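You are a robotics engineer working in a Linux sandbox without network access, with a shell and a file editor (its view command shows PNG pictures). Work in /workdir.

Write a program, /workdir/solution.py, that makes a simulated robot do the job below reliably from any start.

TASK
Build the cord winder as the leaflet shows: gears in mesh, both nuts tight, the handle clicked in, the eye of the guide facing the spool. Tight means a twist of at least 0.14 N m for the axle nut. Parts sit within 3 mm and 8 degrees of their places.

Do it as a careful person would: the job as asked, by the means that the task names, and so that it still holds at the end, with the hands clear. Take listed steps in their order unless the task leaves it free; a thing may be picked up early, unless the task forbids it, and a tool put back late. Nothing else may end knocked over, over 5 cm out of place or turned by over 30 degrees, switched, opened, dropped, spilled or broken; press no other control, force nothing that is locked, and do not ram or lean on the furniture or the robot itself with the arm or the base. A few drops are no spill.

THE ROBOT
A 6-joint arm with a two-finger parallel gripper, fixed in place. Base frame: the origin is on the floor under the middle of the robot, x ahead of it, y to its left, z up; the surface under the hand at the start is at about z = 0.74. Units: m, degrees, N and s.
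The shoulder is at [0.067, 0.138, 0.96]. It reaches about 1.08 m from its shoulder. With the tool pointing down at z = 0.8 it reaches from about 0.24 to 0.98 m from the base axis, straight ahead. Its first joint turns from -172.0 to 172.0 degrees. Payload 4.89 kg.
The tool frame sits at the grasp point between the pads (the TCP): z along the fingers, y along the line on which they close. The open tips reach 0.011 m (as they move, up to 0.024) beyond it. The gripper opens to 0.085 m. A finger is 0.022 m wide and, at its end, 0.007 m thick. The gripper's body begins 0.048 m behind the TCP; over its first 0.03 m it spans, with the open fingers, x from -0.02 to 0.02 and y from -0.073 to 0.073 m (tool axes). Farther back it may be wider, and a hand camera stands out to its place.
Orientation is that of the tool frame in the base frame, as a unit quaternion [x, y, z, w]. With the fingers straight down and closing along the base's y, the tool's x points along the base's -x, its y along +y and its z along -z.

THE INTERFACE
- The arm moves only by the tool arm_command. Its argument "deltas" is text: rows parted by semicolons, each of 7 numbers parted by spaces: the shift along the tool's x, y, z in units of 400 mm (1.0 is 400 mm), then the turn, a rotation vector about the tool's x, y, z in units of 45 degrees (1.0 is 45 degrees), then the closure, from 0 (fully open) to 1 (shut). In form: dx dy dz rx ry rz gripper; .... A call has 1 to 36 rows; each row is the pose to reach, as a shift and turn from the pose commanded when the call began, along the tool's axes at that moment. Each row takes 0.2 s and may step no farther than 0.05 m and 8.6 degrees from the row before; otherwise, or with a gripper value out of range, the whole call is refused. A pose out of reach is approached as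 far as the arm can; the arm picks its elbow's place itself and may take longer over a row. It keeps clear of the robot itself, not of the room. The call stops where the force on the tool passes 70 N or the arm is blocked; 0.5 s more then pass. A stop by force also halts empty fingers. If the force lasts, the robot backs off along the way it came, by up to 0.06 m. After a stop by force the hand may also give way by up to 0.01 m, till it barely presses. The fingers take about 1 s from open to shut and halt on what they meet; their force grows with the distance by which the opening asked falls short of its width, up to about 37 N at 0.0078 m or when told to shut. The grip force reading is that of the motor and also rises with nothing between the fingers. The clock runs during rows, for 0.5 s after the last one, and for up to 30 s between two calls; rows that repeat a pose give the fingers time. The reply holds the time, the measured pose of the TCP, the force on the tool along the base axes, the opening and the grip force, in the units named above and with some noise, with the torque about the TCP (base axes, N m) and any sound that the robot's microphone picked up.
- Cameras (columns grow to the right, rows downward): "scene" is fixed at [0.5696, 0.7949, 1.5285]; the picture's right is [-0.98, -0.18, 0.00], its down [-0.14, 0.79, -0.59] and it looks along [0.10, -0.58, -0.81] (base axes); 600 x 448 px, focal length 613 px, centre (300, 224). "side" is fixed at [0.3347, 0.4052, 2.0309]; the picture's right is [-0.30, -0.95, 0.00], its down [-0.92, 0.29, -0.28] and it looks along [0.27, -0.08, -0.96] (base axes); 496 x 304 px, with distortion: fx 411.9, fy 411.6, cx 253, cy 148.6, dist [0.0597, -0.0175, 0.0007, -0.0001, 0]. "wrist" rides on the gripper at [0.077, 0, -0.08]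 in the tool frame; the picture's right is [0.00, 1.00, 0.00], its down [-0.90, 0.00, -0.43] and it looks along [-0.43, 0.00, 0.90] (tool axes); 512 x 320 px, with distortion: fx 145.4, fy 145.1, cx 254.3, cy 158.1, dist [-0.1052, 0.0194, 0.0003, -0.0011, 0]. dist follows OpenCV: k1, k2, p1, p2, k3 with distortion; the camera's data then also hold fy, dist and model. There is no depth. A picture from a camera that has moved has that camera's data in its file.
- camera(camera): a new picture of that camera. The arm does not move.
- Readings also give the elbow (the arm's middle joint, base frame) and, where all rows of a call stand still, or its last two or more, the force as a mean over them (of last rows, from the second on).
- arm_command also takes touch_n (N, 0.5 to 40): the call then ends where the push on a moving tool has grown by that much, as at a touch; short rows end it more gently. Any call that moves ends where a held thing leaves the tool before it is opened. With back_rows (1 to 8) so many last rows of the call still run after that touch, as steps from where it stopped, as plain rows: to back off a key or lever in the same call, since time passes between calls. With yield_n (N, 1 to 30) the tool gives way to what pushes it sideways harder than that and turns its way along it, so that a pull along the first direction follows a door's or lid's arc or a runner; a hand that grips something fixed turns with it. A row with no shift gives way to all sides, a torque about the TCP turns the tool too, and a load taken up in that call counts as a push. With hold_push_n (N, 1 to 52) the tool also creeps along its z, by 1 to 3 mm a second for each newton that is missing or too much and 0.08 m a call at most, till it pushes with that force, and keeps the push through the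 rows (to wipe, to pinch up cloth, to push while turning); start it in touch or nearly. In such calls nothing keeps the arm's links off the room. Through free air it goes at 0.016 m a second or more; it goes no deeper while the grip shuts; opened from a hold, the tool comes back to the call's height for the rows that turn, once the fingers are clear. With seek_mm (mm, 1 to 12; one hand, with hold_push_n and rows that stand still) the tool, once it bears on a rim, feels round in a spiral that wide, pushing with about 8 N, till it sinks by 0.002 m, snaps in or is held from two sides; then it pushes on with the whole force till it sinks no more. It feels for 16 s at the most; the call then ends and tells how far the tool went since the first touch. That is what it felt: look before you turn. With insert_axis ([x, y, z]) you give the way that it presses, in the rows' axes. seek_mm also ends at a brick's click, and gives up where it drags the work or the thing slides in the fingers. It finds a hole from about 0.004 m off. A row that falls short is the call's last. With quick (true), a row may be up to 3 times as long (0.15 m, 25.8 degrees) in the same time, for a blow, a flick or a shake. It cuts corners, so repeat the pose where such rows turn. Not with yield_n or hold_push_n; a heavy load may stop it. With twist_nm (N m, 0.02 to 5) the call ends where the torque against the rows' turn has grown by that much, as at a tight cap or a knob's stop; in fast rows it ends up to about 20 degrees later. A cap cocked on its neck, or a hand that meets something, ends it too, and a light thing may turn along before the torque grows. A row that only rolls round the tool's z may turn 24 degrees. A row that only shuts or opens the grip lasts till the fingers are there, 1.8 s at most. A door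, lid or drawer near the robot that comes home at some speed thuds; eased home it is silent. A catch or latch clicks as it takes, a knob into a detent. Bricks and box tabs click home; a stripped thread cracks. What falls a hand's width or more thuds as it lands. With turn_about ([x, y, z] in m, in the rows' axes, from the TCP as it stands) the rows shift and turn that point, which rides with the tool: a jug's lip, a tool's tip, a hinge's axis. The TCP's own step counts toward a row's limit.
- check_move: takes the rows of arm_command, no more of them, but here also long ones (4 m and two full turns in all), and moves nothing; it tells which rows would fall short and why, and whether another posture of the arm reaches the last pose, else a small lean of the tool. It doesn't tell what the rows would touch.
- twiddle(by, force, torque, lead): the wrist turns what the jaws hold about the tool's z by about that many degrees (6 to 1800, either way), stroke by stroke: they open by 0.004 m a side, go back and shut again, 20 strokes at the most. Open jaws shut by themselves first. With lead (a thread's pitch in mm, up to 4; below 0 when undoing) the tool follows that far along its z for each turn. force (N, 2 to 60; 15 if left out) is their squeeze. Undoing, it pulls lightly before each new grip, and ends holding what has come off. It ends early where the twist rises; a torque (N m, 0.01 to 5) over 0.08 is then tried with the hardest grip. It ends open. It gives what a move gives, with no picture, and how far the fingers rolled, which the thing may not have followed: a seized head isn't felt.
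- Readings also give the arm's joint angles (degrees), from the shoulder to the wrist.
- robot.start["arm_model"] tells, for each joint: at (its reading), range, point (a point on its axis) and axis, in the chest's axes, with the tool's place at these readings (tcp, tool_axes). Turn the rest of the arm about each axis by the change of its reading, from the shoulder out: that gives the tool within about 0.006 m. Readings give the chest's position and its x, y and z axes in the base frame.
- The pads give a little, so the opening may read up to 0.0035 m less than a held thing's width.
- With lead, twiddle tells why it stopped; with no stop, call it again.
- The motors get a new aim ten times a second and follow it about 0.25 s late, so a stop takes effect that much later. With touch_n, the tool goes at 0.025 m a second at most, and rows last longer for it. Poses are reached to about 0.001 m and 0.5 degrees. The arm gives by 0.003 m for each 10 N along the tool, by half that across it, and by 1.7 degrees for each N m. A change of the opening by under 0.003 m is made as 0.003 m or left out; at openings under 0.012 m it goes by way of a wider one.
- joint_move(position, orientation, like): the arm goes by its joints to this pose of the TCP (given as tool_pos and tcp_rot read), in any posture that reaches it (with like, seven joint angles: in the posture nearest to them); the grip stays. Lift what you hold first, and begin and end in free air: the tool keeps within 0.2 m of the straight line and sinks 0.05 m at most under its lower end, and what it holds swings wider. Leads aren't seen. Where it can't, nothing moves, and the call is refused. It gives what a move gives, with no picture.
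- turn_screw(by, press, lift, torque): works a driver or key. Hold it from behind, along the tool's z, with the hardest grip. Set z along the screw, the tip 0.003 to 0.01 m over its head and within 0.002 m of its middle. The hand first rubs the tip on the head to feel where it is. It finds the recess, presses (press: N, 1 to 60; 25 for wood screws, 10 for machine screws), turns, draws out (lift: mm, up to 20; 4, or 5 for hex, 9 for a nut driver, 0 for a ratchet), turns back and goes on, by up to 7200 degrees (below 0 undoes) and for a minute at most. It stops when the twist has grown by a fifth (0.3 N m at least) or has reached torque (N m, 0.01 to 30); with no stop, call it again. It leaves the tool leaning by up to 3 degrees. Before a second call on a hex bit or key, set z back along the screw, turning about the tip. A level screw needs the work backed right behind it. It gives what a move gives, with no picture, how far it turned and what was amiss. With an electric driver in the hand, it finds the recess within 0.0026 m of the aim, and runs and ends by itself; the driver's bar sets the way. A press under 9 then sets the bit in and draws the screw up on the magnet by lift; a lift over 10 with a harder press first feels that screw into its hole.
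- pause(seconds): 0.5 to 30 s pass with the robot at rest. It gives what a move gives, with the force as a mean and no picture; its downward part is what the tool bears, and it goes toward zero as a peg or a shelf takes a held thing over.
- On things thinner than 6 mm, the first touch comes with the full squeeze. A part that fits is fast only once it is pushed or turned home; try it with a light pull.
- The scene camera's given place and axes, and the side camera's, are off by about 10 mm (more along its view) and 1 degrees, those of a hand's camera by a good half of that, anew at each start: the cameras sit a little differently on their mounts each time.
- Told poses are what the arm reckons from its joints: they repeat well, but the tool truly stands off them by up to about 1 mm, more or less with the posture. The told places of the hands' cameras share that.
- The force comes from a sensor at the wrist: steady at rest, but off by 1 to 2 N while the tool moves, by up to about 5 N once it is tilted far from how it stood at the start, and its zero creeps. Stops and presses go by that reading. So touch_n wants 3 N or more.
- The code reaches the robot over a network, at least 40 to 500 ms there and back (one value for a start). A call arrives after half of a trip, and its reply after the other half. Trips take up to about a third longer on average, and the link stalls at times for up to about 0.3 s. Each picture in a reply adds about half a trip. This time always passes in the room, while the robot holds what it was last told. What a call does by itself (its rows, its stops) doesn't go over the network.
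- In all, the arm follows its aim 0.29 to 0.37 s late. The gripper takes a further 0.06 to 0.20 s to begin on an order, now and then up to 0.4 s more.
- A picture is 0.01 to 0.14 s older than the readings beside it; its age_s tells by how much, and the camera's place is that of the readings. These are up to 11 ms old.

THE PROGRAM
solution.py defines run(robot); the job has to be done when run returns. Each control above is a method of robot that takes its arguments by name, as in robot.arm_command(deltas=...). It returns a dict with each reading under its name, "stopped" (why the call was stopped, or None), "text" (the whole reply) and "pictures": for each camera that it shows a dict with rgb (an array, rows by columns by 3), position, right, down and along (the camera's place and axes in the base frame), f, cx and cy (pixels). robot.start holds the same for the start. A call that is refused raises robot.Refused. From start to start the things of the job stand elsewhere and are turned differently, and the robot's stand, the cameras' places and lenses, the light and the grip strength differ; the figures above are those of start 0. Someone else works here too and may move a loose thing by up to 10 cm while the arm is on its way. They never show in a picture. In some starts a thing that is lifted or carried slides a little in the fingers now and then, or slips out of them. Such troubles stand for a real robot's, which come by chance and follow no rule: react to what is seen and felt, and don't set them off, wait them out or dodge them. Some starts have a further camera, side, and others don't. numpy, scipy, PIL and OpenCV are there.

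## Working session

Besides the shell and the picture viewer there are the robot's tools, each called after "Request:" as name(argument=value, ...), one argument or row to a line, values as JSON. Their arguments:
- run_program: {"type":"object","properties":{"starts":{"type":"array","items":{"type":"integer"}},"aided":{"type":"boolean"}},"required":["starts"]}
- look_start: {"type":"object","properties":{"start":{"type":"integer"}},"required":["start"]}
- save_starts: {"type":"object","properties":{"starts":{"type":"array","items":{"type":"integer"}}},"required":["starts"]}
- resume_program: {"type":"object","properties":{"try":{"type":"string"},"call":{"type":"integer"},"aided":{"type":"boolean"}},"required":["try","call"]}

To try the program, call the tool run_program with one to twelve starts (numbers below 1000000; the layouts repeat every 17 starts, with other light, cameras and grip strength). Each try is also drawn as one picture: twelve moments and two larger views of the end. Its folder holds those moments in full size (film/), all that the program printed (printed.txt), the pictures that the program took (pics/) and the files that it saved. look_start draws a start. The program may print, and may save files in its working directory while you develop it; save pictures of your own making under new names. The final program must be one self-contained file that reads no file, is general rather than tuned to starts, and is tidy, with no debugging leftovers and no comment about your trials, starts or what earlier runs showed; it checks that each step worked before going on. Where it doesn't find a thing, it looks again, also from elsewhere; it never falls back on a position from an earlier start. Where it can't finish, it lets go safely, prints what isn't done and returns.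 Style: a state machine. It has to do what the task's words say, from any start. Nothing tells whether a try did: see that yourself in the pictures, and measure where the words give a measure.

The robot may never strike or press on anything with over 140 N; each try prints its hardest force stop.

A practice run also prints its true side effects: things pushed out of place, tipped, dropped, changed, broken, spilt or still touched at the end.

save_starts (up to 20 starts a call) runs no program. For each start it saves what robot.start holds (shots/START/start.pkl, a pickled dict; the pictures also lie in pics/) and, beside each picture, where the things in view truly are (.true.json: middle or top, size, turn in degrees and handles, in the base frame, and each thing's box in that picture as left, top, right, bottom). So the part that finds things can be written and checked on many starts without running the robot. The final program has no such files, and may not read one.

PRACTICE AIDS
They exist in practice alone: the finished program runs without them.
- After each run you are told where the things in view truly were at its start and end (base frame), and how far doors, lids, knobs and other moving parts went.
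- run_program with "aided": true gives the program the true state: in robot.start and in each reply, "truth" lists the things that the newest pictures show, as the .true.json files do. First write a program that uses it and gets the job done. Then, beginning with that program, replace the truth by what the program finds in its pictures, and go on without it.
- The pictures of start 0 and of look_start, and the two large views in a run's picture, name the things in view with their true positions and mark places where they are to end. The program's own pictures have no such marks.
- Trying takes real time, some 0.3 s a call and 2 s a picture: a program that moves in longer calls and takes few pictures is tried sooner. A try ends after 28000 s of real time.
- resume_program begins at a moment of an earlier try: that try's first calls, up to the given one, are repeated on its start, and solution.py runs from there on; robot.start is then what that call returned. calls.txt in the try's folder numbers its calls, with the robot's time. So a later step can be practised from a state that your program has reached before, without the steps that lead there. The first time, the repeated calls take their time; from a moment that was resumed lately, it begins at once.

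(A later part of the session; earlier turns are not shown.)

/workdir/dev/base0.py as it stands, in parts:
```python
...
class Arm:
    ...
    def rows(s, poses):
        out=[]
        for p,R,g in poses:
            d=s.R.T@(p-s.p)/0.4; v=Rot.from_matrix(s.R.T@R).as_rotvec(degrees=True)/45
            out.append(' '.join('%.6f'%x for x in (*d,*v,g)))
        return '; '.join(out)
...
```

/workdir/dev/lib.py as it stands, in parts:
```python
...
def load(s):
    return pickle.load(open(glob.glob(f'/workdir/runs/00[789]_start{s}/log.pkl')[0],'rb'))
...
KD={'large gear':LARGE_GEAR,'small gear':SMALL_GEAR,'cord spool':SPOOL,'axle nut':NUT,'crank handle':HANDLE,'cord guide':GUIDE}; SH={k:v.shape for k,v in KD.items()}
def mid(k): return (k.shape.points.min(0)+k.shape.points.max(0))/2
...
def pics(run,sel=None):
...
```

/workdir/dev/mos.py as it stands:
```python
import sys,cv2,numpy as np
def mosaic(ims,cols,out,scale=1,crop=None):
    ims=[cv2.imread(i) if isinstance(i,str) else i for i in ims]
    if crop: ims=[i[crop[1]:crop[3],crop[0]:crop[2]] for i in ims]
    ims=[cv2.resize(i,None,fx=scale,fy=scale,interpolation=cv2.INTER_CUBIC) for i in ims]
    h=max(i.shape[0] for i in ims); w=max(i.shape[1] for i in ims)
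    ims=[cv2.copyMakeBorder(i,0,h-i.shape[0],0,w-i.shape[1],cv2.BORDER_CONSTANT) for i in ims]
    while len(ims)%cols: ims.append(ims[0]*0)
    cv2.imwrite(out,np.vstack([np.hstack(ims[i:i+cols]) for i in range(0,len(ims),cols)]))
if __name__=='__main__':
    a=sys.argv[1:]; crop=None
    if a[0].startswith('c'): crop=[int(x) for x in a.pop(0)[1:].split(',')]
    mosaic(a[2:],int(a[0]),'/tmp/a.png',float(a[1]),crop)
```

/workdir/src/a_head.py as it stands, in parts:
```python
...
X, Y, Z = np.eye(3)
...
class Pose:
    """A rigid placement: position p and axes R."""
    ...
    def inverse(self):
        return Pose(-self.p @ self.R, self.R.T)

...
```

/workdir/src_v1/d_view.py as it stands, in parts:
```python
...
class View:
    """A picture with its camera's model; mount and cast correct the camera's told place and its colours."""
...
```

View /workdir/dev/o.png

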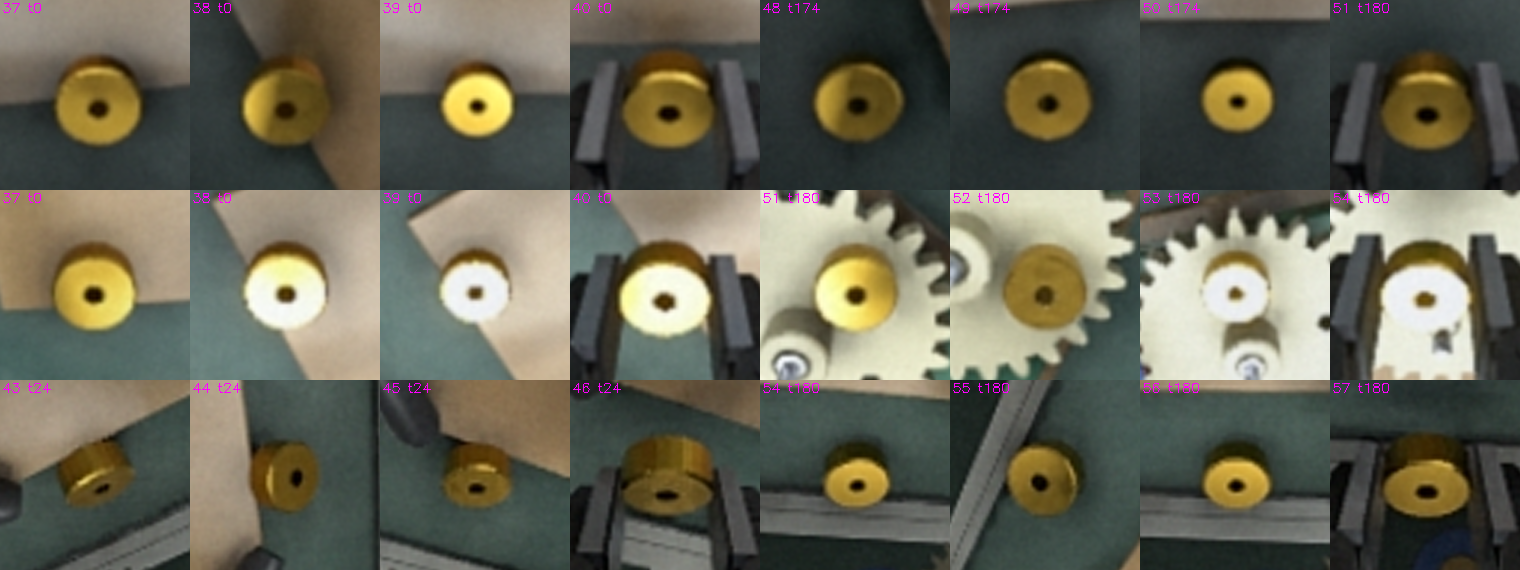

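```bash
cd /workdir; cat src/f_bench.py src/h_plan.py
```

```text
# ---------------------------------------------------------------- what is known of the workplace

CONVINCING = 0.3  # the agreement with the pictures from which a part counts as seen


@dataclass(eq=False)
class Part:
    """One part, and how far the work on it has come."""

    name: str
    kind: Kind
    seat: np.ndarray         # where its foot belongs, in the base's frame
    entry: float             # how far above the seat its foot meets the axle or the hole
    travel: float = 0.0      # how far above the seat it rests until it is fastened
    stand: np.ndarray = None  # where the board has a holder for it
    pose: Pose = None        # None while it is not known where it is
    fastened: bool = False
    done: bool = False

    @property
    def middle(self):
        return self.pose(self.kind.shape.middle)


class Bench:
    """The fixture, the leaflet, the parts, and whatever else stands on the table."""

    def __init__(self, base, parts):
        self.board, self.base, self.parts = base, base, parts
        self.fixed = Terrain(base(TABLE_LEVEL * Z)).adding(base(BOARD.points))

    def bodies(self, without):
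        return [part.pose(part.kind.shape.points) for part in self.parts if part.pose and part is not without]

    def terrain(self, without=None):
        return self.fixed.adding(self.base(BASE.points), *self.bodies(without))

    def track_base(self, views, span=0):
        """Follows the loose base, with all that is mounted, from up to span steps away. Returns whether it is seen."""
        terrain, steps = self.fixed.adding(*self.bodies(None)), range(-span, span + 1)
        guesses = [self.base @ Pose((0.04 * i, 0.04 * j, 0), turn(Z, 20 * k))
                   for i, j, k in itertools.product(steps, repeat=3) if abs(k) < 2]
        reaches = (16, 16, 8, 4, 2) if span else (8, 4, 2)
        base, quality = max((refine(views, BASE, guess, (40, 40, 0, 0, 0, 20), terrain, reaches) for guess in guesses),
                            key=lambda fit: fit[1])
        change = max(np.linalg.norm(base(seat) - self.base(seat)) for seat in (SHORT_AXLE, SOCKET))
        if quality > CONVINCING and change > (0.001 if len(views) > 1 else 0.002):
            for part in self.parts:
                if part.done:
                    part.pose = base @ self.base.inverse() @ part.pose
            self.base = base
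        return quality > CONVINCING

    def footprint(self, points, margin=0.0):
        return self.fixed.adding(points + Z).widened(margin).heights > self.board.p[2] + 0.5

    def grid(self, cell, length, width):
        """Points on the table, in rows and columns about the board's middle."""
        plan = np.mgrid[-length / 2:length / 2:cell, -width / 2:width / 2:cell, 0:1].transpose(1, 2, 3, 0)[:, :, 0]
        return self.board(plan + BOARD_MIDDLE * [1, 1, 0] + TABLE_LEVEL * Z)

    def map_surroundings(self, views):
        """Finds the leaflet, which leans back from a foot behind the board, and marks as clutter
        every other wide place beside the board where no picture shows the bare table."""
        cell = 0.004
        grid = self.grid(cell, 1.3, 0.8)
        beyond = (np.abs(self.board.local(grid) - BOARD_MIDDLE)[..., :2] - BOARD_SIZE / 2).max(-1)
        tone = usual_tone(views, grid[(beyond > 0.015) & (beyond < 0.03)])
        likeness, shown = ground_plan(views, grid, (tuple(tone - [0.1, 0.09, 3]), tuple(tone + [0.09, 0.09, 3])))
        bare = np.max([cv2.blur(layer, (2, 2)) for layer in likeness], axis=0).astype(np.float32)
        leaflet = self.find_leaflet(grid, bare, cell)
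        covered = (bare < 0.5) & shown.any(0) & (beyond > 0.005)
        if leaflet:
            sheet = np.mgrid[-0.225:0.225:0.0013, 0:0.28:0.0013].reshape(2, -1).T
            self.fixed = self.fixed.adding(leaflet(np.c_[sheet, 2 * (0.14 - np.abs(sheet[:, 1] - 0.14))]))
            self.leaflet = self.footprint(leaflet(np.c_[sheet, np.zeros(len(sheet))]))
            covered &= np.any(np.abs(leaflet.local(grid) - 0.14 * Y) > [0.24, 0.16, 1], axis=-1)
        covered = cv2.morphologyEx(covered.astype(np.uint8), cv2.MORPH_OPEN, disc(0.032 / cell))
        self.clutter = self.footprint(grid[covered > 0], 0.012)

    def find_leaflet(self, grid, bare, cell):
        """The middle of the leaflet's foot, with y pointing behind it; None if there is no such foot."""
        patch = np.mgrid[-60:61, -35:36].transpose(1, 2, 0) * cell
        behind = self.board.local(grid[60:-60, 35:-35])
        best = (0.5, None)
        for angle in range(-30, 31):
            x, y = (patch @ turn(Z, angle)[:2, :2]).transpose(2, 0, 1)
            sheet = (abs(x) < 0.215) & (y > 0) & (y < 0.03)
            table = (abs(x) < 0.24) & (y > -0.012) & (y < 0.03) & ~sheet
            match = cv2.matchTemplate(bare, np.float32(table / table.sum() - sheet / sheet.sum()), cv2.TM_CCORR)
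            match *= (behind[..., 1] > 0.135) & (np.abs(behind[..., 0]) < 0.25)
            i, j = np.unravel_index(match.argmax(), match.shape)
            if match[i, j] > best[0]:
                best = (match[i, j], Pose(grid[i + 60, j + 35], self.board.R @ turn(Z, angle)) @ Pose(cell / 2 * Y))
        return best[1]

    def colour_spots(self, views, part):
        """The likeliest places for a part, by patches of its colour."""
        cell, kind = 0.003, part.kind
        grid = self.grid(cell, 1.05, 0.6)
        grid[..., 2] = np.minimum(self.terrain(part).under(grid), self.board.p[2] + 0.01) + 0.008
        cells = self.fixed.cells(grid)
        likeness, shown = ground_plan(views, grid, kind.colour)
        weights = shown / np.array([((grid - view.pose.p) ** 2).sum(-1) ** 2 for view in views])
        evidence = (likeness * weights).sum(0) / (weights.sum(0) + 1)
        for other in self.parts:
            if other.pose and other is not part and other.kind.colour == kind.colour:
                evidence[np.linalg.norm((grid - other.middle)[..., :2], axis=-1) < 0.02] = 0
        inner, outer = (cv2.filter2D(evidence, -1, disc(r / cell) / disc(r / cell).sum())
                        for r in (kind.blob, 2 * kind.blob + 0.01))
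        merit = (inner - outer) * np.where(self.clutter[cells], 0.3, 1) * ~self.leaflet[cells]
        for _ in range(4):
            best = np.unravel_index(merit.argmax(), merit.shape)
            if merit[best] > 0.08:
                yield grid[best]
            merit[np.linalg.norm((grid - grid[best])[..., :2], axis=-1) < kind.blob + 0.012] = 0

    def nearest_views(self, views, spot, terrain):
        seeing = [view for view in views if view.sees(spot + around(0.01, 0.005, 0.01)[0], terrain).mean() > 0.7]
        return sorted(seeing, key=lambda view: np.linalg.norm(view.pose.p - spot))[:3]

    def explain(self, views, part, spot, guess=None):
        """The part's best pose near a spot and its agreement, trying the likeliest attitudes first."""
        kind, terrain = part.kind, self.terrain(part)
        views = self.nearest_views(views, spot, terrain)
        if len(views) < 2:
            return None, 0.0
        if part.stand is not None and np.linalg.norm((self.board(part.stand) - spot)[:2]) < 0.01:
            fit = follow(views, kind, self.board @ Pose(part.stand, turn(Z, 90)), terrain)
            if fit[1] > CONVINCING:
                return fit
        ground = Terrain(terrain.middle, cv2.erode(terrain.heights + self.leaflet, disc(1)))
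        uneven = np.ptp(ground.under(spot + around(kind.shape.radius + 0.005, 0, 0.004)[0])) > 0.003
        fits = [search(views, kind, spot, kind.rests + kind.leans * int(uneven), terrain, ground)]
        pose, score = max(fits + ([follow(views, kind, guess, terrain)] if guess else []), key=lambda fit: fit[1])
        if any(other.pose and other is not part and other.kind.colour == kind.colour
               and np.linalg.norm(other.middle - pose(kind.shape.middle)) < 0.012 for other in self.parts):
            return None, 0.0
        return pose.shifted(np.clip(-ground.headroom(pose(kind.shape.hull)), 0, 0.002) * Z), score

    def find(self, views, part, avoid=()):
        """Where the pictures show a loose part: where it was, in its holder, or wherever its colour is."""
        if part.pose:
            terrain = self.terrain(part)
            near = self.nearest_views(views, part.middle, terrain)
            pose, score = follow(near, part.kind, part.pose, terrain) if len(near) > 1 else (None, 0.0)
            if score > 1.4 * CONVINCING:
                return pose
        holder = [] if part.stand is None else [self.board(part.stand + part.kind.shape.middle)]
        best = (None, CONVINCING)
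        for spot in itertools.chain(holder, self.colour_spots(views, part)):
            pose, score = self.explain(views, part, spot)
            doubts = sum(np.linalg.norm((spot - place)[:2]) < 0.025 for place in avoid)
            score *= 0.7 ** (doubts + self.clutter[self.fixed.cells(spot)])
            best = max(best, (pose, score), key=lambda fit: fit[1])
            if best[1] > (1.3 if part.kind.blob > 0.015 else 2) * CONVINCING:
                break
        return best[0]

    def has_moved(self, views, part):
        """Whether pictures that show the part's place show something else there."""
        terrain = self.terrain(part)
        near = self.nearest_views(views, part.middle, terrain)
        return bool(near) and agreement(near, part.kind, part.pose, terrain)[0] < CONVINCING / 3

    def free_spots(self, part, near):
        """Level places with room all round to lay a part on, the nearest first."""
        terrain, cell = self.terrain(part), 0.004
        grid = self.grid(cell, 0.7, 0.5)
        grid[..., 2] = terrain.under(grid)
        level = cv2.morphologyEx(grid[..., 2], cv2.MORPH_GRADIENT, disc(1)) < 0.002
        room = cv2.distanceTransform(np.uint8(level & ~self.clutter[terrain.cells(grid)]), cv2.DIST_L2, 5) * cell
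        merit = 20 * np.minimum(room, 0.06) - np.linalg.norm(grid - near, axis=-1)
        merit -= 5 * np.maximum(np.linalg.norm((grid - SHOULDER)[..., :2], axis=-1), 0.75)
        for _ in range(4):
            spot = grid[np.unravel_index(merit.argmax(), merit.shape)]
            merit[np.linalg.norm(grid - spot, axis=-1) < 0.1] = -np.inf
            yield spot


# ---------------------------------------------------------------- planning

STANDOFF = Pose(-0.045 * Z)  # from where the tool closes in on a part
TIGHT = 10                   # the cost from which the hand may brush against something


@dataclass
class Grasp:
    tool: Pose      # the tool in the part's frame
    width: float    # of the part between the pads
    opening: float  # of the fingers on the way in and out

    def bite(self, kind):
        """How far from the fingertips the part reaches in between the pads."""
        points = self.tool.local(kind.shape.points)
        touching = (np.abs(points[:, 1]) > self.width / 2 - 0.0008) & (np.abs(points[:, 0]) < 0.011)
        return tip_reach(self.width) - points[touching, 2].min(initial=1)


class Room:
    """Judges how much room the hand has among the things on the table."""

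    # Millimetres to spare beside and below the hand's generous outline, and the cost of having no more.
    TIERS = (10, 1, 0), (6, 1, 0.3), (4, 1, 0.8), (2, 1, 2), (0, 0.5, 5), (-2, 0, 12), (-4, -0.5, 20)

    def __init__(self, bench, without=None):
        self.terrain = bench.terrain(without)
        self.margins = [(self.terrain.widened(beside * MM), below * MM, cost) for beside, below, cost in self.TIERS]
        table, wide = self.terrain.middle, self.margins[0][0].heights
        self.clutter = Terrain(table, np.float32(bench.clutter * (table[2] + 0.11)))
        self.airspace = Terrain(table, np.maximum(wide, self.clutter.heights))

    def cost(self, tool, *openings):
        """0 where the hand has plenty of room, more where it is tight, infinite where it cannot go."""
        wrist = tool_pose(tool.p, tool.axis, 0)
        if abs(roll_of(tool)) > MAX_ROLL or tool.tilt < 180 - MAX_TILT or stretch(wrist.shifted(0.06 * Z)) > MAX_STRETCH:
            return np.inf
        points = np.vstack([tool(hand_skin(opening)) for opening in openings] + [wrist(FOREARM)])
        cost = np.inf
        cells = self.terrain.cells(points)
        for terrain, below, price in reversed(self.margins):
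            if (points[:, 2] - terrain.heights[cells]).min() < below:
                break
            cost = price
        return cost + 60 * max(-self.clutter.headroom(points), 0) + abs(roll_of(tool)) / 1000

    def cruising_level(self, start, end, load):
        """The height of the TCP at which the hand and its load pass over everything on the way."""
        distance, angle = start.gap(end)
        floor = self.terrain.middle[2] + (0.075 if np.linalg.norm((end.p - start.p)[:2]) > 0.08 else 0)
        levels = [start.p[2], end.p[2]]
        for pose in [start] + between(start, end, int(distance / 0.015 + angle / 6) + 12):
            points = np.vstack([pose(load), tool_pose(pose.p, pose.axis, 0)(FOREARM)])
            levels.append(pose.p[2] + 0.008 - min(self.airspace.headroom(points), points[:, 2].min() - floor))
        return max(levels)

    def viewpoints(self, spot, top, present):
        """Two poses of the tool from which the camera sees a spot closely and from different sides."""
        options, outward = [], unit((spot - SHOULDER) * [1, 1, 0])
        lean = 0.5 * (stretch(tool_pose(spot + 0.03 * outward + 0.15 * Z, -Z, 0)) > MAX_STRETCH)
        for roll, height, aside in itertools.product(range(-140, 141, 35), (0.035, 0.06, 0.09, 0.13, 0.2),
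                                                     (0.015, -0.02, 0.05)):
            tool = tool_pose(np.r_[spot[:2], top + 0.04 * lean], unit(lean * outward - Z), roll)
            tool = tool @ Pose((-aside, 0, -height))
            hidden = self.terrain.hides(spot + around(0.014, 0.004, 0.008)[0], tool(CAMERA_PLACE)).mean()
            cost = 3 * self.cost(tool.shifted(-0.008 * Z), FULL_OPENING) + 6 * hidden + 20 * height
            options.append((cost + 12 * abs(aside - 0.015) + abs(roll - roll_of(present)) / 400, roll, tool))
        pairs = [(a, b) for a, b in itertools.combinations(options, 2) if 70 <= abs(a[1] - b[1]) <= 140]
        best = min(pairs, key=lambda pair: pair[0][0] + pair[1][0])
        return [tool for cost, roll, tool in sorted(best, key=lambda o: abs(o[1] - roll_of(present))) if cost < 3 * TIGHT]


@functools.lru_cache(maxsize=None)
def holds(kind):
    """Ways to have a part between the pads without touching it elsewhere, each with a cost."""
    pitches = [sign * pitch for pitch in (15, 25, 35, 40, 45, 50, 55, 70, 90, 110) for sign in (-1, 1)]
    ways = [(turn(Y, pitch) @ DOWN, kind.width, kind.grip_level, 1 + abs(pitch) / 40) for pitch in pitches]
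    ways += [(DOWN, kind.width, kind.grip_level, 0)]
    ways += [(turn(X, side), kind.height, kind.height / 2, 4) for side in (-90, 90) if kind.height > 0.04]
    found = []
    for (R, width, level, cost), depth, side in itertools.product(ways, (11, 8, 6, 4.5, 3.5), (0, -1, 1)):
        contact = np.array([side * (11 - depth) * MM, 0, tip_reach(width) - depth * MM])
        tool = Pose(level * Z - R @ contact, R)
        boxes = np.sort(np.vstack([finger_boxes(width + 0.0015), WRIST_BOXES]), axis=1) + [[0, 0, 0], [0, 0, 0.002]]
        for spin in (0, 90) if kind.period == 180 else (0,):
            points = tool.turned(turn(Z, spin), np.zeros(3)).local(thinned(kind.shape.points, 3000))[:, None]
            if (depth < 11 or not side) and not np.all((points > boxes[:, 0]) & (points < boxes[:, 1]), -1).any():
                found.append((cost + 12 / depth + abs(side) * (11 - depth) / 12 - spin / 90, spin, tool, width))
    return found


def grasps(kind, pose):
    """Grasps that the arm can reach on a part at this pose, the cheapest first."""
    slope = heading(Z @ pose.R) if pose.tilt > 1 else 0
    options = []
    for cost, spin, tool, width in holds(kind):
        for angle in (spin, spin + 180) if kind.period == 180 else slope + np.arange(0, 360, 15):
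            turned = tool.turned(turn(Z, angle), np.zeros(3))
            _, closing, pointing = Z @ pose.R @ turned.R
            if pointing < -np.cos(np.radians(MAX_TILT)):
                options += [(cost + extra + 2 * abs(closing) + 2 * (1 + pointing), Grasp(turned, width, width + gap))
                            for gap, extra in ((0.012, 0), (0.007, 0.7))]
    return sorted(options, key=lambda option: option[0])


def best_target(room, grasp, targets):
    """Of the (cost, pose) choices for a held part, the cheapest once the hand's room is counted."""
    best = (np.inf, None)
    for cost, target in targets:
        if cost < best[0]:
            cost += room.cost(target @ grasp.tool, grasp.opening)
            best = min(best, (cost, target), key=lambda choice: choice[0])
    return best


def best_grasp(room, kind, pose, targets):
    """The cheapest grasp with which a part can be taken and brought to one of the targets, and its cost."""
    best, at_target = (np.inf, None), {}
    for cost, grasp in grasps(kind, pose):
        if cost >= best[0]:
            break
        tool = pose @ grasp.tool
        cost += room.cost(tool, grasp.opening, grasp.width)
        if cost < best[0] and room.cost(tool @ STANDOFF, grasp.opening) < TIGHT:
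            seen_from_tool = grasp.tool.inverse()
            key = tuple(np.r_[seen_from_tool.p, seen_from_tool.R[:, 0 if kind.period else 2]].round(4))
            if key not in at_target:
                at_target[key] = best_target(room, grasp, targets)[0]
            best = min(best, (cost + at_target[key], grasp), key=lambda choice: choice[0])
    return best


def choose_grasp(room, kind, pose, targets):
    """The cost of the best grasp, that grasp or None, and the part's pose, end for end if that serves better."""
    poses = [pose, kind.reversed(pose)] if kind.reversible and pose.tilt > 60 else [pose]
    return min((best_grasp(room, kind, way, targets) + (way,) for way in poses), key=lambda choice: choice[0])


def best_resting_place(room, kind, grasp, places, targets):
    """Where to lay a held part so that it is easily taken on to one of the targets; None if nowhere."""
    places = [(cost + room.cost(place @ grasp.tool, grasp.opening), place) for cost, place in places]
    best = (np.inf, None)
    for cost, place in sorted(places, key=lambda choice: choice[0]):
        if cost == np.inf or best[0] < TIGHT:
            break
        cost += min(choose_grasp(room, kind, place, targets)[0], 10 * TIGHT)
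        best = min(best, (cost, place), key=lambda choice: choice[0])
    return best[1]


def survey_poses(base, attempt=0):
    """Poses from which the camera covers the board and the table round it; they differ by attempt."""
    if attempt == 0:
        stations = [(-0.25, 0.07, 0.18, 0), (0, 0.09, 0.17, 0), (0.25, 0.07, 0.18, 0)]
    elif attempt % 2:
        stations = [(-0.33, 0.05, 0.18, -20), (-0.15, 0.1, 0.16, 20), (0, 0.02, 0.2, 0), (0.15, 0.1, 0.16, -20),
                    (0.33, 0.05, 0.18, 20)]
    else:
        stations = [(x, 0.08, 0.2, -70) for x in (0.3, 0.1, -0.1, -0.3)] + [(x, -0.08, 0.22, 0) for x in (-0.3, 0, 0.3)]
    return [base @ Pose(place, turn(Z, 90 + yaw) @ DOWN) for *place, yaw in stations]


def calibration_poses(base):
    """Poses that show the base with the hand turned and tilted, which brings out the camera's mount."""
    frame = base @ Pose(R=turn(Z, 90))
    turned = [frame @ Pose(turn(Z, yaw) @ [0.06, 0, 0.115], turn(Z, yaw) @ DOWN) for yaw in (-90, 0, 90)]
    tilted = [frame @ Pose([0.06, -0.07 * side, 0.125], turn(X, 35 * side) @ DOWN) for side in (1, -1)]
    return [tilted[0], *turned, tilted[1]]
```

```bash
cd /workdir; cat src/a_head.py src/c_z_hand.py src/d_view.py; sed -n '/^class Terrain/,$p' src/b_solids.py
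```

```text
"""Builds the cord winder of the leaflet.

A state machine takes each part through the same states: locate it, pick it up, set it upright if
it lies on its side, mount it, and verify the result. Everything is measured with the wrist camera,
whose mount is calibrated on the winder base, by fitting models of the parts to edges in its pictures.
Lengths are in metres and angles in degrees; shapes are drawn in millimetres.
"""
import collections
import functools
import itertools
from dataclasses import dataclass

import cv2
import numpy as np
from scipy.spatial import cKDTree
from scipy.spatial.transform import Rotation

MM = 0.001
X, Y, Z = np.eye(3)
DOWN = np.diag([-1.0, 1.0, -1.0])


# ---------------------------------------------------------------- geometry

def unit(v):
    return v / (np.linalg.norm(v, axis=-1, keepdims=True) + 1e-12)


def rotation(vector):
    return cv2.Rodrigues(np.array(vector, float))[0]


def turn(axis, degrees):
    return rotation(unit(np.asarray(axis, float)) * np.radians(degrees))


def angle_between(a, b):
    return np.degrees(np.arccos(np.clip(unit(a) @ unit(b), -1, 1)))


def heading(v):
    return np.degrees(np.arctan2(v[1], v[0]))


def wrap(degrees, period=360.0):
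    return (degrees + period / 2) % period - period / 2


class Pose:
    """A rigid placement: position p and axes R."""

    def __init__(self, p=(0, 0, 0), R=np.eye(3)):
        self.p, self.R = np.array(p, float), np.array(R, float)

    def __matmul__(self, other):
        return Pose(self.p + self.R @ other.p, self.R @ other.R)

    def __call__(self, points):
        return np.asarray(points) @ self.R.T + self.p

    def local(self, points):
        return (np.asarray(points) - self.p) @ self.R

    def inverse(self):
        return Pose(-self.p @ self.R, self.R.T)

    def shifted(self, by):
        return Pose(self.p + by, self.R)

    def turned(self, R, about=None):
        about = self.p if about is None else about
        return Pose(about + R @ (self.p - about), R @ self.R)

    def tilted_to(self, tilt, own_pivot):
        """The pose with its axis at this angle from the vertical."""
        return self.turned(turn(np.cross(Z, self.axis), tilt - self.tilt), self(own_pivot))

    def toward(self, other, share):
        vector = Rotation.from_matrix(other.R @ self.R.T).as_rotvec()
        return Pose(self.p + share * (other.p - self.p), rotation(share * vector) @ self.R)

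    def gap(self, other):
        """Distance and angle to another pose."""
        cosine = (np.trace(self.R.T @ other.R) - 1) / 2
        return np.linalg.norm(other.p - self.p), np.degrees(np.arccos(np.clip(cosine, -1, 1)))

    @property
    def axis(self):
        return self.R[:, 2]

    @property
    def tilt(self):
        return angle_between(self.axis, Z)


# ---------------------------------------------------------------- the hand's outline

FULL_OPENING = 0.085
CAMERA_PLACE = np.array([0.077, 0, -0.08])


def tip_reach(opening):
    """How far the fingertips reach beyond the TCP."""
    return np.interp(opening, [0.021, 0.042, 0.064, 0.085], [0.0236, 0.0216, 0.0176, 0.0105])


def finger_boxes(opening):
    """Opposite corners of boxes, in the tool frame, that enclose the fingers and the palm."""
    half, tip = opening / 2 / MM, tip_reach(opening) / MM
    finger = np.array([[(-11, half, tip - 20), (11, half + 8, tip)],
                       [(-11, half, tip - 37), (11, half + 13, tip - 20)],
                       [(-14, half, tip - 65), (14, half + 31, tip - 37)],
                       [(-20, min(half, half / 2 + 10), tip - 60), (20, half + 14, tip - 38)],
                       [(-20, min(half, 12), -90), (20, max(62, half + 31), tip - 60)],
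                       [(-38, 0, -160), (38, 45, -63)]]) * MM
    return np.vstack([finger, finger * [1, -1, 1]])


WRIST_BOXES = np.array([[(30, -30, -140), (120, 30, -64)],      # the camera
                        [(-80, -35, -145), (-30, 35, -85)],     # the housing across from it
                        [(-50, -50, -300), (50, 50, -140)]]) * MM


def box_skin(box, step):
    """Points on the faces of a box."""
    counts = np.ceil(np.abs(box[1] - box[0]) / step).astype(int)
    share = np.indices(counts + 1).reshape(3, -1).T / counts
    return box[0] + share[np.any(share % 1 == 0, axis=1)] * (box[1] - box[0])


FOREARM = box_skin(np.array([(-60, -185, -290), (145, 60, -197)]) * MM, 0.03)  # does not turn with the last joint


@functools.lru_cache(maxsize=None)
def hand_skin(opening):
    """Points on the hand, in the tool frame; they lie closest at the fingertips."""
    boxes = np.vstack([finger_boxes(opening), WRIST_BOXES])
    return np.vstack([box_skin(box, np.interp(box[1, 2], [-0.06, 0.01], [0.016, 0.004])) for box in boxes])


# ---------------------------------------------------------------- pictures

class View:
    """A picture with its camera's model; mount and cast correct the camera's told place and its colours."""

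    def __init__(self, picture, tool, opening, mount, cast):
        self.picture, self.tool, self.opening, self.cast, self.masks = picture, tool, opening, cast, {}
        self.smooth = cv2.GaussianBlur(np.asarray(picture["rgb"], np.float32), (0, 0), 0.7)
        axes = np.column_stack([picture["right"], picture["down"], picture["along"]])
        self.told = Pose(picture["position"], Rotation.from_matrix(axes).as_matrix())
        self.pose = self.told @ mount
        self.focal = np.array([picture["f"], picture.get("fy", picture["f"])])
        self.centre = np.array([picture["cx"], picture["cy"]]) - 0.5
        self.dist = np.array(picture.get("dist", np.zeros(5)), float)
        self.size = np.array(self.smooth.shape[1::-1])
        self.blocked = np.zeros(self.smooth.shape[:2], np.uint8)  # the pixels behind the fingers
        for box in finger_boxes(opening):
            outline = cv2.convexHull(self.project(tool(box_skin(box, 0.012))).round().astype(np.int32))
            cv2.polylines(cv2.fillConvexPoly(self.blocked, outline, 1), [outline], True, 1, 2)

    def project(self, points):
        q = self.pose.local(points)
        depth = np.maximum(q[..., 2], 0.3 * np.hypot(q[..., 0], q[..., 1]) + 1e-6)
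        x, y = q[..., 0] / depth, q[..., 1] / depth
        r = x * x + y * y
        k1, k2, p1, p2, k3 = self.dist
        gain = 1 + r * (k1 + r * (k2 + r * k3))
        return np.stack([x * gain + 2 * p1 * x * y + p2 * (r + 2 * x * x),
                         y * gain + 2 * p2 * x * y + p1 * (r + 2 * y * y)], -1) * self.focal + self.centre

    def shows(self, pixels):
        inside = np.all((pixels > 2) & (pixels < self.size - 3), axis=-1)
        return inside & (self.read(self.blocked, pixels) == 0)

    def sees(self, points, terrain=None):
        shown = self.shows(self.project(points))
        return shown if terrain is None else shown & ~terrain.hides(points, self.pose.p)

    def read(self, image, pixels):
        columns, rows = (np.clip(pixels[..., k] + 0.5, 0, self.size[k] - 1).astype(int) for k in (0, 1))
        return image[rows, columns]

    def tone(self, pixels):
        """The logarithms of red over green, of blue over green, and of green."""
        return np.log(self.read(self.smooth, pixels) + 6) @ [[1, 0, 0], [-1, -1, 1], [0, 1, 0]] - self.cast

    def likeness(self, pixels, colour):
        """From 0 to 1, how surely the pixels have this colour; glare may hide any pale one."""
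        if colour not in self.masks:
            tone, (low, high) = self.tone(np.indices(self.size).T), colour
            depth = (np.minimum(tone - low, high - tone) / [0.06, 0.08, 0.3]).min(-1)
            glare = np.interp(self.smooth[..., :2].min(-1), [232, 250], [0, 0.7]) * (low[0] < 0 < min(high[::2]))
            self.masks[colour] = np.uint8(255 * np.clip(depth + 0.5, glare, 1))
        return self.read(self.masks[colour], pixels) / 255

    def grain(self):
        """Per pixel, the direction of a nearby edge as a vector at twice its angle, longer if it is clear."""
        level = np.log(self.smooth + 20)
        dx, dy = (cv2.Sobel(level, -1, *order, scale=1 / 8) for order in ((1, 0), (0, 1)))
        xx, yy, xy = (cv2.GaussianBlur(product.sum(2), (0, 0), 0.6) for product in (dx * dx, dy * dy, dx * dy))
        scale = 0.5 * (xx + yy) + cv2.GaussianBlur(xx + yy, (0, 0), 2.0) + 0.03 ** 2
        return (np.dstack([yy - xx, -2 * xy]) / scale[..., None]).astype(np.float16)

    def find_edges(self, points, tangents, reach):
        """Looks across each model edge for up to three edges of the picture. Returns their offsets
        in pixels, their strengths from 0 to 1, and how the offset changes with the point's place."""
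        pixels = self.project(points)
        slopes = np.stack([self.project(points + 1e-5 * axis) - pixels for axis in (X, Y, Z)], -1) / 1e-5
        across = unit(np.einsum("nij,nj->ni", slopes, tangents))[:, ::-1] * [1, -1]
        steps = np.arange(-reach - 1, reach + 1.01, 0.5)
        spots = (pixels[:, None] + steps[:, None] * across[:, None]).astype(np.float32)
        profile = cv2.remap(self.smooth, spots, None, cv2.INTER_CUBIC, borderMode=cv2.BORDER_REPLICATE)
        change = np.linalg.norm(profile[:, 2:] - profile[:, :-2], axis=2)
        before, here, after = change[:, :-2], change[:, 1:-1], change[:, 2:]
        offsets = steps[2:-2] + np.clip(0.25 * (before - after) / np.minimum(before - 2 * here + after, -1e-6), -1, 1)
        contrast = here * ((here >= before) & (here > after))
        best = np.arange(len(points))[:, None], np.argsort(-contrast, axis=1)[:, :3]
        return offsets[best], 1 - 1 / (1 + (contrast[best] / 12) ** 2), np.einsum("ni,nij->nj", across, slopes)


class Terrain:
    """The height of whatever stands on the table, on a grid."""

    CELL, COUNT = 0.002, 700

    def __init__(self, middle, heights=None):
        self.middle = middle
        self.heights = np.full((self.COUNT, self.COUNT), middle[2], np.float32) if heights is None else heights

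    def cells(self, points):
        cells = np.clip((points[..., :2] - self.middle[:2]) / self.CELL + self.COUNT / 2, 0, self.COUNT - 1)
        return cells[..., 0].astype(int), cells[..., 1].astype(int)

    def under(self, points):
        return self.heights[self.cells(points)]

    def headroom(self, points):
        """How far a body's points could sink before one of them lands."""
        return (points[..., 2] - self.under(points)).min(-1)

    def hides(self, points, eye):
        rays = points[:, None] + unit(eye - points)[:, None] * np.geomspace(0.002, 0.09, 14)[:, None]
        return self.headroom(rays) < 0

    def adding(self, *bodies):
        heights = self.heights.copy()
        for points in bodies:
            np.maximum.at(heights, self.cells(points), points[:, 2].astype(np.float32))
        return Terrain(self.middle, heights)

    def widened(self, margin):
        spread = cv2.dilate if margin > 0 else cv2.erode
        return Terrain(self.middle, spread(self.heights, disc(abs(margin) / self.CELL)))


def disc(radius):
    steps = np.arange(-round(radius), round(radius) + 1)
    return (np.hypot(steps, steps[:, None]) < radius + 0.5).astype(np.uint8)


def rectangle(length, width):
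    return [(sx * length / 2, sy * width / 2) for sx, sy in ((-1, -1), (1, -1), (1, 1), (-1, 1))]


def circle(radius, x=0.0):
    return [(x + radius * np.cos(a), radius * np.sin(a)) for a in np.radians(np.arange(0, 360, 15))]


def cogs(count, flank):
    """A gear's outline with a tooth along x; flank lists (radius, half width) from root to tip."""
    tooth = [(r, -w, 0) for r, w in flank] + [(r, w, 0) for r, w in flank[::-1]]
    return np.vstack([tooth @ turn(Z, 360 * k / count).T for k in range(count)])[:, :2]
```

```bash
cd /workdir; export OMP_NUM_THREADS=1 OPENBLAS_NUM_THREADS=1; cat > dev/mk_held.py <<'E'
from lib import *
out=[]
for run in sorted(os.path.basename(os.path.dirname(p)) for p in glob.glob('/workdir/runs/*/pics.pkl')):
    f=open(f'/workdir/runs/{run}/pics.pkl','rb'); D=[]
    while True:
        try: D.append(pickle.load(f))
        except Exception: break
    hold=[]
    for i,d in enumerate(D):
        if d['grasp'] and d['truth'] and d['state'] in ('inspect','insert','set_down'):
            d['i']=i; d['run']=run; hold.append(d)
        elif hold and not d['grasp']: out.append(hold); hold=[]
    if hold: out.append(hold)
os.makedirs('/workdir/dev/held',exist_ok=True)
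for k,h in enumerate(out): pickle.dump(h,open(f'/workdir/dev/held/{k:03d}.pkl','wb'))
print(len(out),sum(map(len,out)))
E
python dev/mk_held.py
cat > dev/heldlib.py <<'E'
from lib import *
NM={'large gear':'large gear','small gear':'small gear','spool':'cord spool','nut on the short axle':'axle nut','nut on the long axle':'axle nut','handle':'crank handle','guide':'cord guide'}
def holds_():
    for f in sorted(glob.glob('/workdir/dev/held/*.pkl')):
        yield os.path.basename(f)[:3],pickle.load(open(f,'rb'))
def vw(d):
    v=View(d['picture'],Pose(*d['tool']),d['opening'],Pose(*d['mount']),d['cast']); v.rgb=np.asarray(d['picture']['rgb'],np.uint8); return v
def true(d,pose):
    n=NM[d['part']]; k=KD[n]; c=pose(mid(k)); T=[t for t in d['truth'] if t['name']==n]
    if not T: return None,None
    t=min(T,key=lambda t:np.linalg.norm(t['centre']-c)); return (t['centre']-c)*1e3,t
E
cat > dev/t_slides.py <<'E'
from heldlib import *
np.set_printoptions(precision=1)
for k,h in holds_():
    g=Pose(*h[0]['grasp'][0]); rows=[]
    for d in h:
        tool=Pose(*d['tool']); pose=tool@g.inverse(); e,t=true(d,pose)
        if e is None: continue
        rows.append((np.linalg.norm(e),abs(min(t.get('tilt',0),180-t.get('tilt',0))-min(pose.tilt,180-pose.tilt)),f"   {d['state']} tooltilt{180-tool.tilt:.0f} slide_tool{e@tool.R} g_tool{-Z@tool.R} tilt {pose.tilt:.0f}->{t.get('tilt',0)} w{d['opening']*1e3:.1f}"))
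    if rows and (max(r[0] for r in rows)>3 or max(r[1] for r in rows)>3):
        print(k,h[0]['run'],h[0]['part']); [print(r[2]) for r in rows[:4]]
E
python dev/t_slides.py
```

```text
145 233
002 010_start0 small gear
   insert tooltilt0 slide_tool[ 0.4 -0.   4. ] g_tool[ 0. -0.  1.] tilt 0->0 w17.3
003 010_start0 small gear
   insert tooltilt0 slide_tool[-0.1 -0.3  3.9] g_tool[-0. -0.  1.] tilt 0->0 w17.3
004 010_start0 small gear
   insert tooltilt0 slide_tool[ 0.  -0.2  4.2] g_tool[0. 0. 1.] tilt 0->0 w17.3
005 010_start0 small gear
   insert tooltilt0 slide_tool[-0.1 -0.1  4. ] g_tool[0. 0. 1.] tilt 0->0 w17.3
006 010_start0 small gear
   insert tooltilt0 slide_tool[0.8 0.4 3.1] g_tool[0. 0. 1.] tilt 0->0 w18.0
007 010_start0 small gear
   insert tooltilt0 slide_tool[-0.1 -0.   4.1] g_tool[ 0. -0.  1.] tilt 0->0 w17.3
008 010_start0 small gear
   insert tooltilt0 slide_tool[0.8 0.  3.8] g_tool[0. 0. 1.] tilt 0->0 w18.0
009 010_start0 small gear
   insert tooltilt0 slide_tool[0.3 0.5 3.1] g_tool[0. 0. 1.] tilt 0->0 w18.0
010 010_start0 small gear
   insert tooltilt0 slide_tool[0.1 0.2 3.8] g_tool[-0. -0.  1.] tilt 0->0 w17.6
011 010_start0 small gear
   insert tooltilt0 slide_tool[ 0.3 -0.   3.2] g_tool[-0.  0.  1.] tilt 0->0 w18.0
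012 010_start0 small gear
   insert tooltilt0 slide_tool[0.4 0.3 4. ] g_tool[-0.  0.  1.] tilt 0->0 w18.0
015 010_start2 small gear
   insert tooltilt0 slide_tool[-0.4 -0.6  3.8] g_tool[-0. -0.  1.] tilt 0->0 w18.1
037 011_start52 nut on the short axle
   insert tooltilt0 slide_tool[0.7 0.2 0.9] g_tool[-0. -0.  1.] tilt 0->6 w25.5
059 011_start60 small gear
   insert tooltilt1 slide_tool[-7.  -7.8 20.1] g_tool[0. 0. 1.] tilt 1->19 w18.8
064 011_start65 nut on the long axle
   insert tooltilt35 slide_tool[-0.2  0.2  2.7] g_tool[ 0.6 -0.   0.8] tilt 0->4 w26.0
070 012_start52 nut on the short axle
   inspect tooltilt25 slide_tool[2.6 0.2 0.5] g_tool[ 0.4 -0.   0.9] tilt 40->31 w25.2
   insert tooltilt15 slide_tool[1.2 0.2 1.2] g_tool[-0.3  0.   1. ] tilt 0->8 w25.2
092 012_start57 handle
   inspect tooltilt35 slide_tool[-3.3 -1.   5.9] g_tool[-0.6  0.   0.8] tilt 90->62 w16.8
093 012_start57 handle
   inspect tooltilt40 slide_tool[ 0.9 -0.2  0.3] g_tool[-0.6 -0.   0.8] tilt 90->90 w16.8
   insert tooltilt50 slide_tool[-0.2 -1.   0.4] g_tool[0.8 0.  0.6] tilt 0->1 w16.8
   insert tooltilt40 slide_tool[-0.5 -1.2  0.2] g_tool[ 0.6 -0.   0.8] tilt 10->10 w16.8
   insert tooltilt40 slide_tool[-1.3 -0.9 -1.1] g_tool[ 0.6 -0.   0.8] tilt 10->14 w16.8
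099 012_start59 small gear
   inspect tooltilt0 slide_tool[0.7 1.5 1.3] g_tool[ 0. -0.  1.] tilt 0->0 w17.3
   insert tooltilt0 slide_tool[1.6 0.9 4.9] g_tool[0. 0. 1.] tilt 0->2 w17.3
131 012_start63 handle
   inspect tooltilt45 slide_tool[-0.2 -0.   0. ] g_tool[-0.7 -0.   0.7] tilt 90->90 w16.8
   insert tooltilt45 slide_tool[-1.2  0.3  0.8] g_tool[0.7 0.  0.7] tilt 0->0 w16.8
   insert tooltilt36 slide_tool[-0.  -0.2  0.5] g_tool[0.6 0.  0.8] tilt 9->10 w16.8
   insert tooltilt36 slide_tool[-0.9  0.4 -1.8] g_tool[ 0.6 -0.   0.8] tilt 9->25 w16.8
132 012_start63 handle
   inspect tooltilt31 slide_tool[0.6 0.8 0.3] g_tool[ 0.4 -0.3  0.9] tilt 83->90 w17.2
   insert tooltilt55 slide_tool[0.9 0.3 1. ] g_tool[-0.8  0.   0.6] tilt 0->8 w17.2
   insert tooltilt58 slide_tool[-0.2  0.3  0.9] g_tool[-0.9 -0.   0.5] tilt 3->5 w17.2
144 012_start66 guide
   inspect tooltilt40 slide_tool[-0.9  0.2  1.8] g_tool[-0.6 -0.1  0.8] tilt 90->86 w12.0
   insert tooltilt50 slide_tool[-1.  -0.4  1.5] g_tool[0.8 0.  0.6] tilt 0->4 w12.0
   insert tooltilt50 slide_tool[-0.4 -0.5  1.4] g_tool[0.8 0.  0.6] tilt 0->4 w12.0
```

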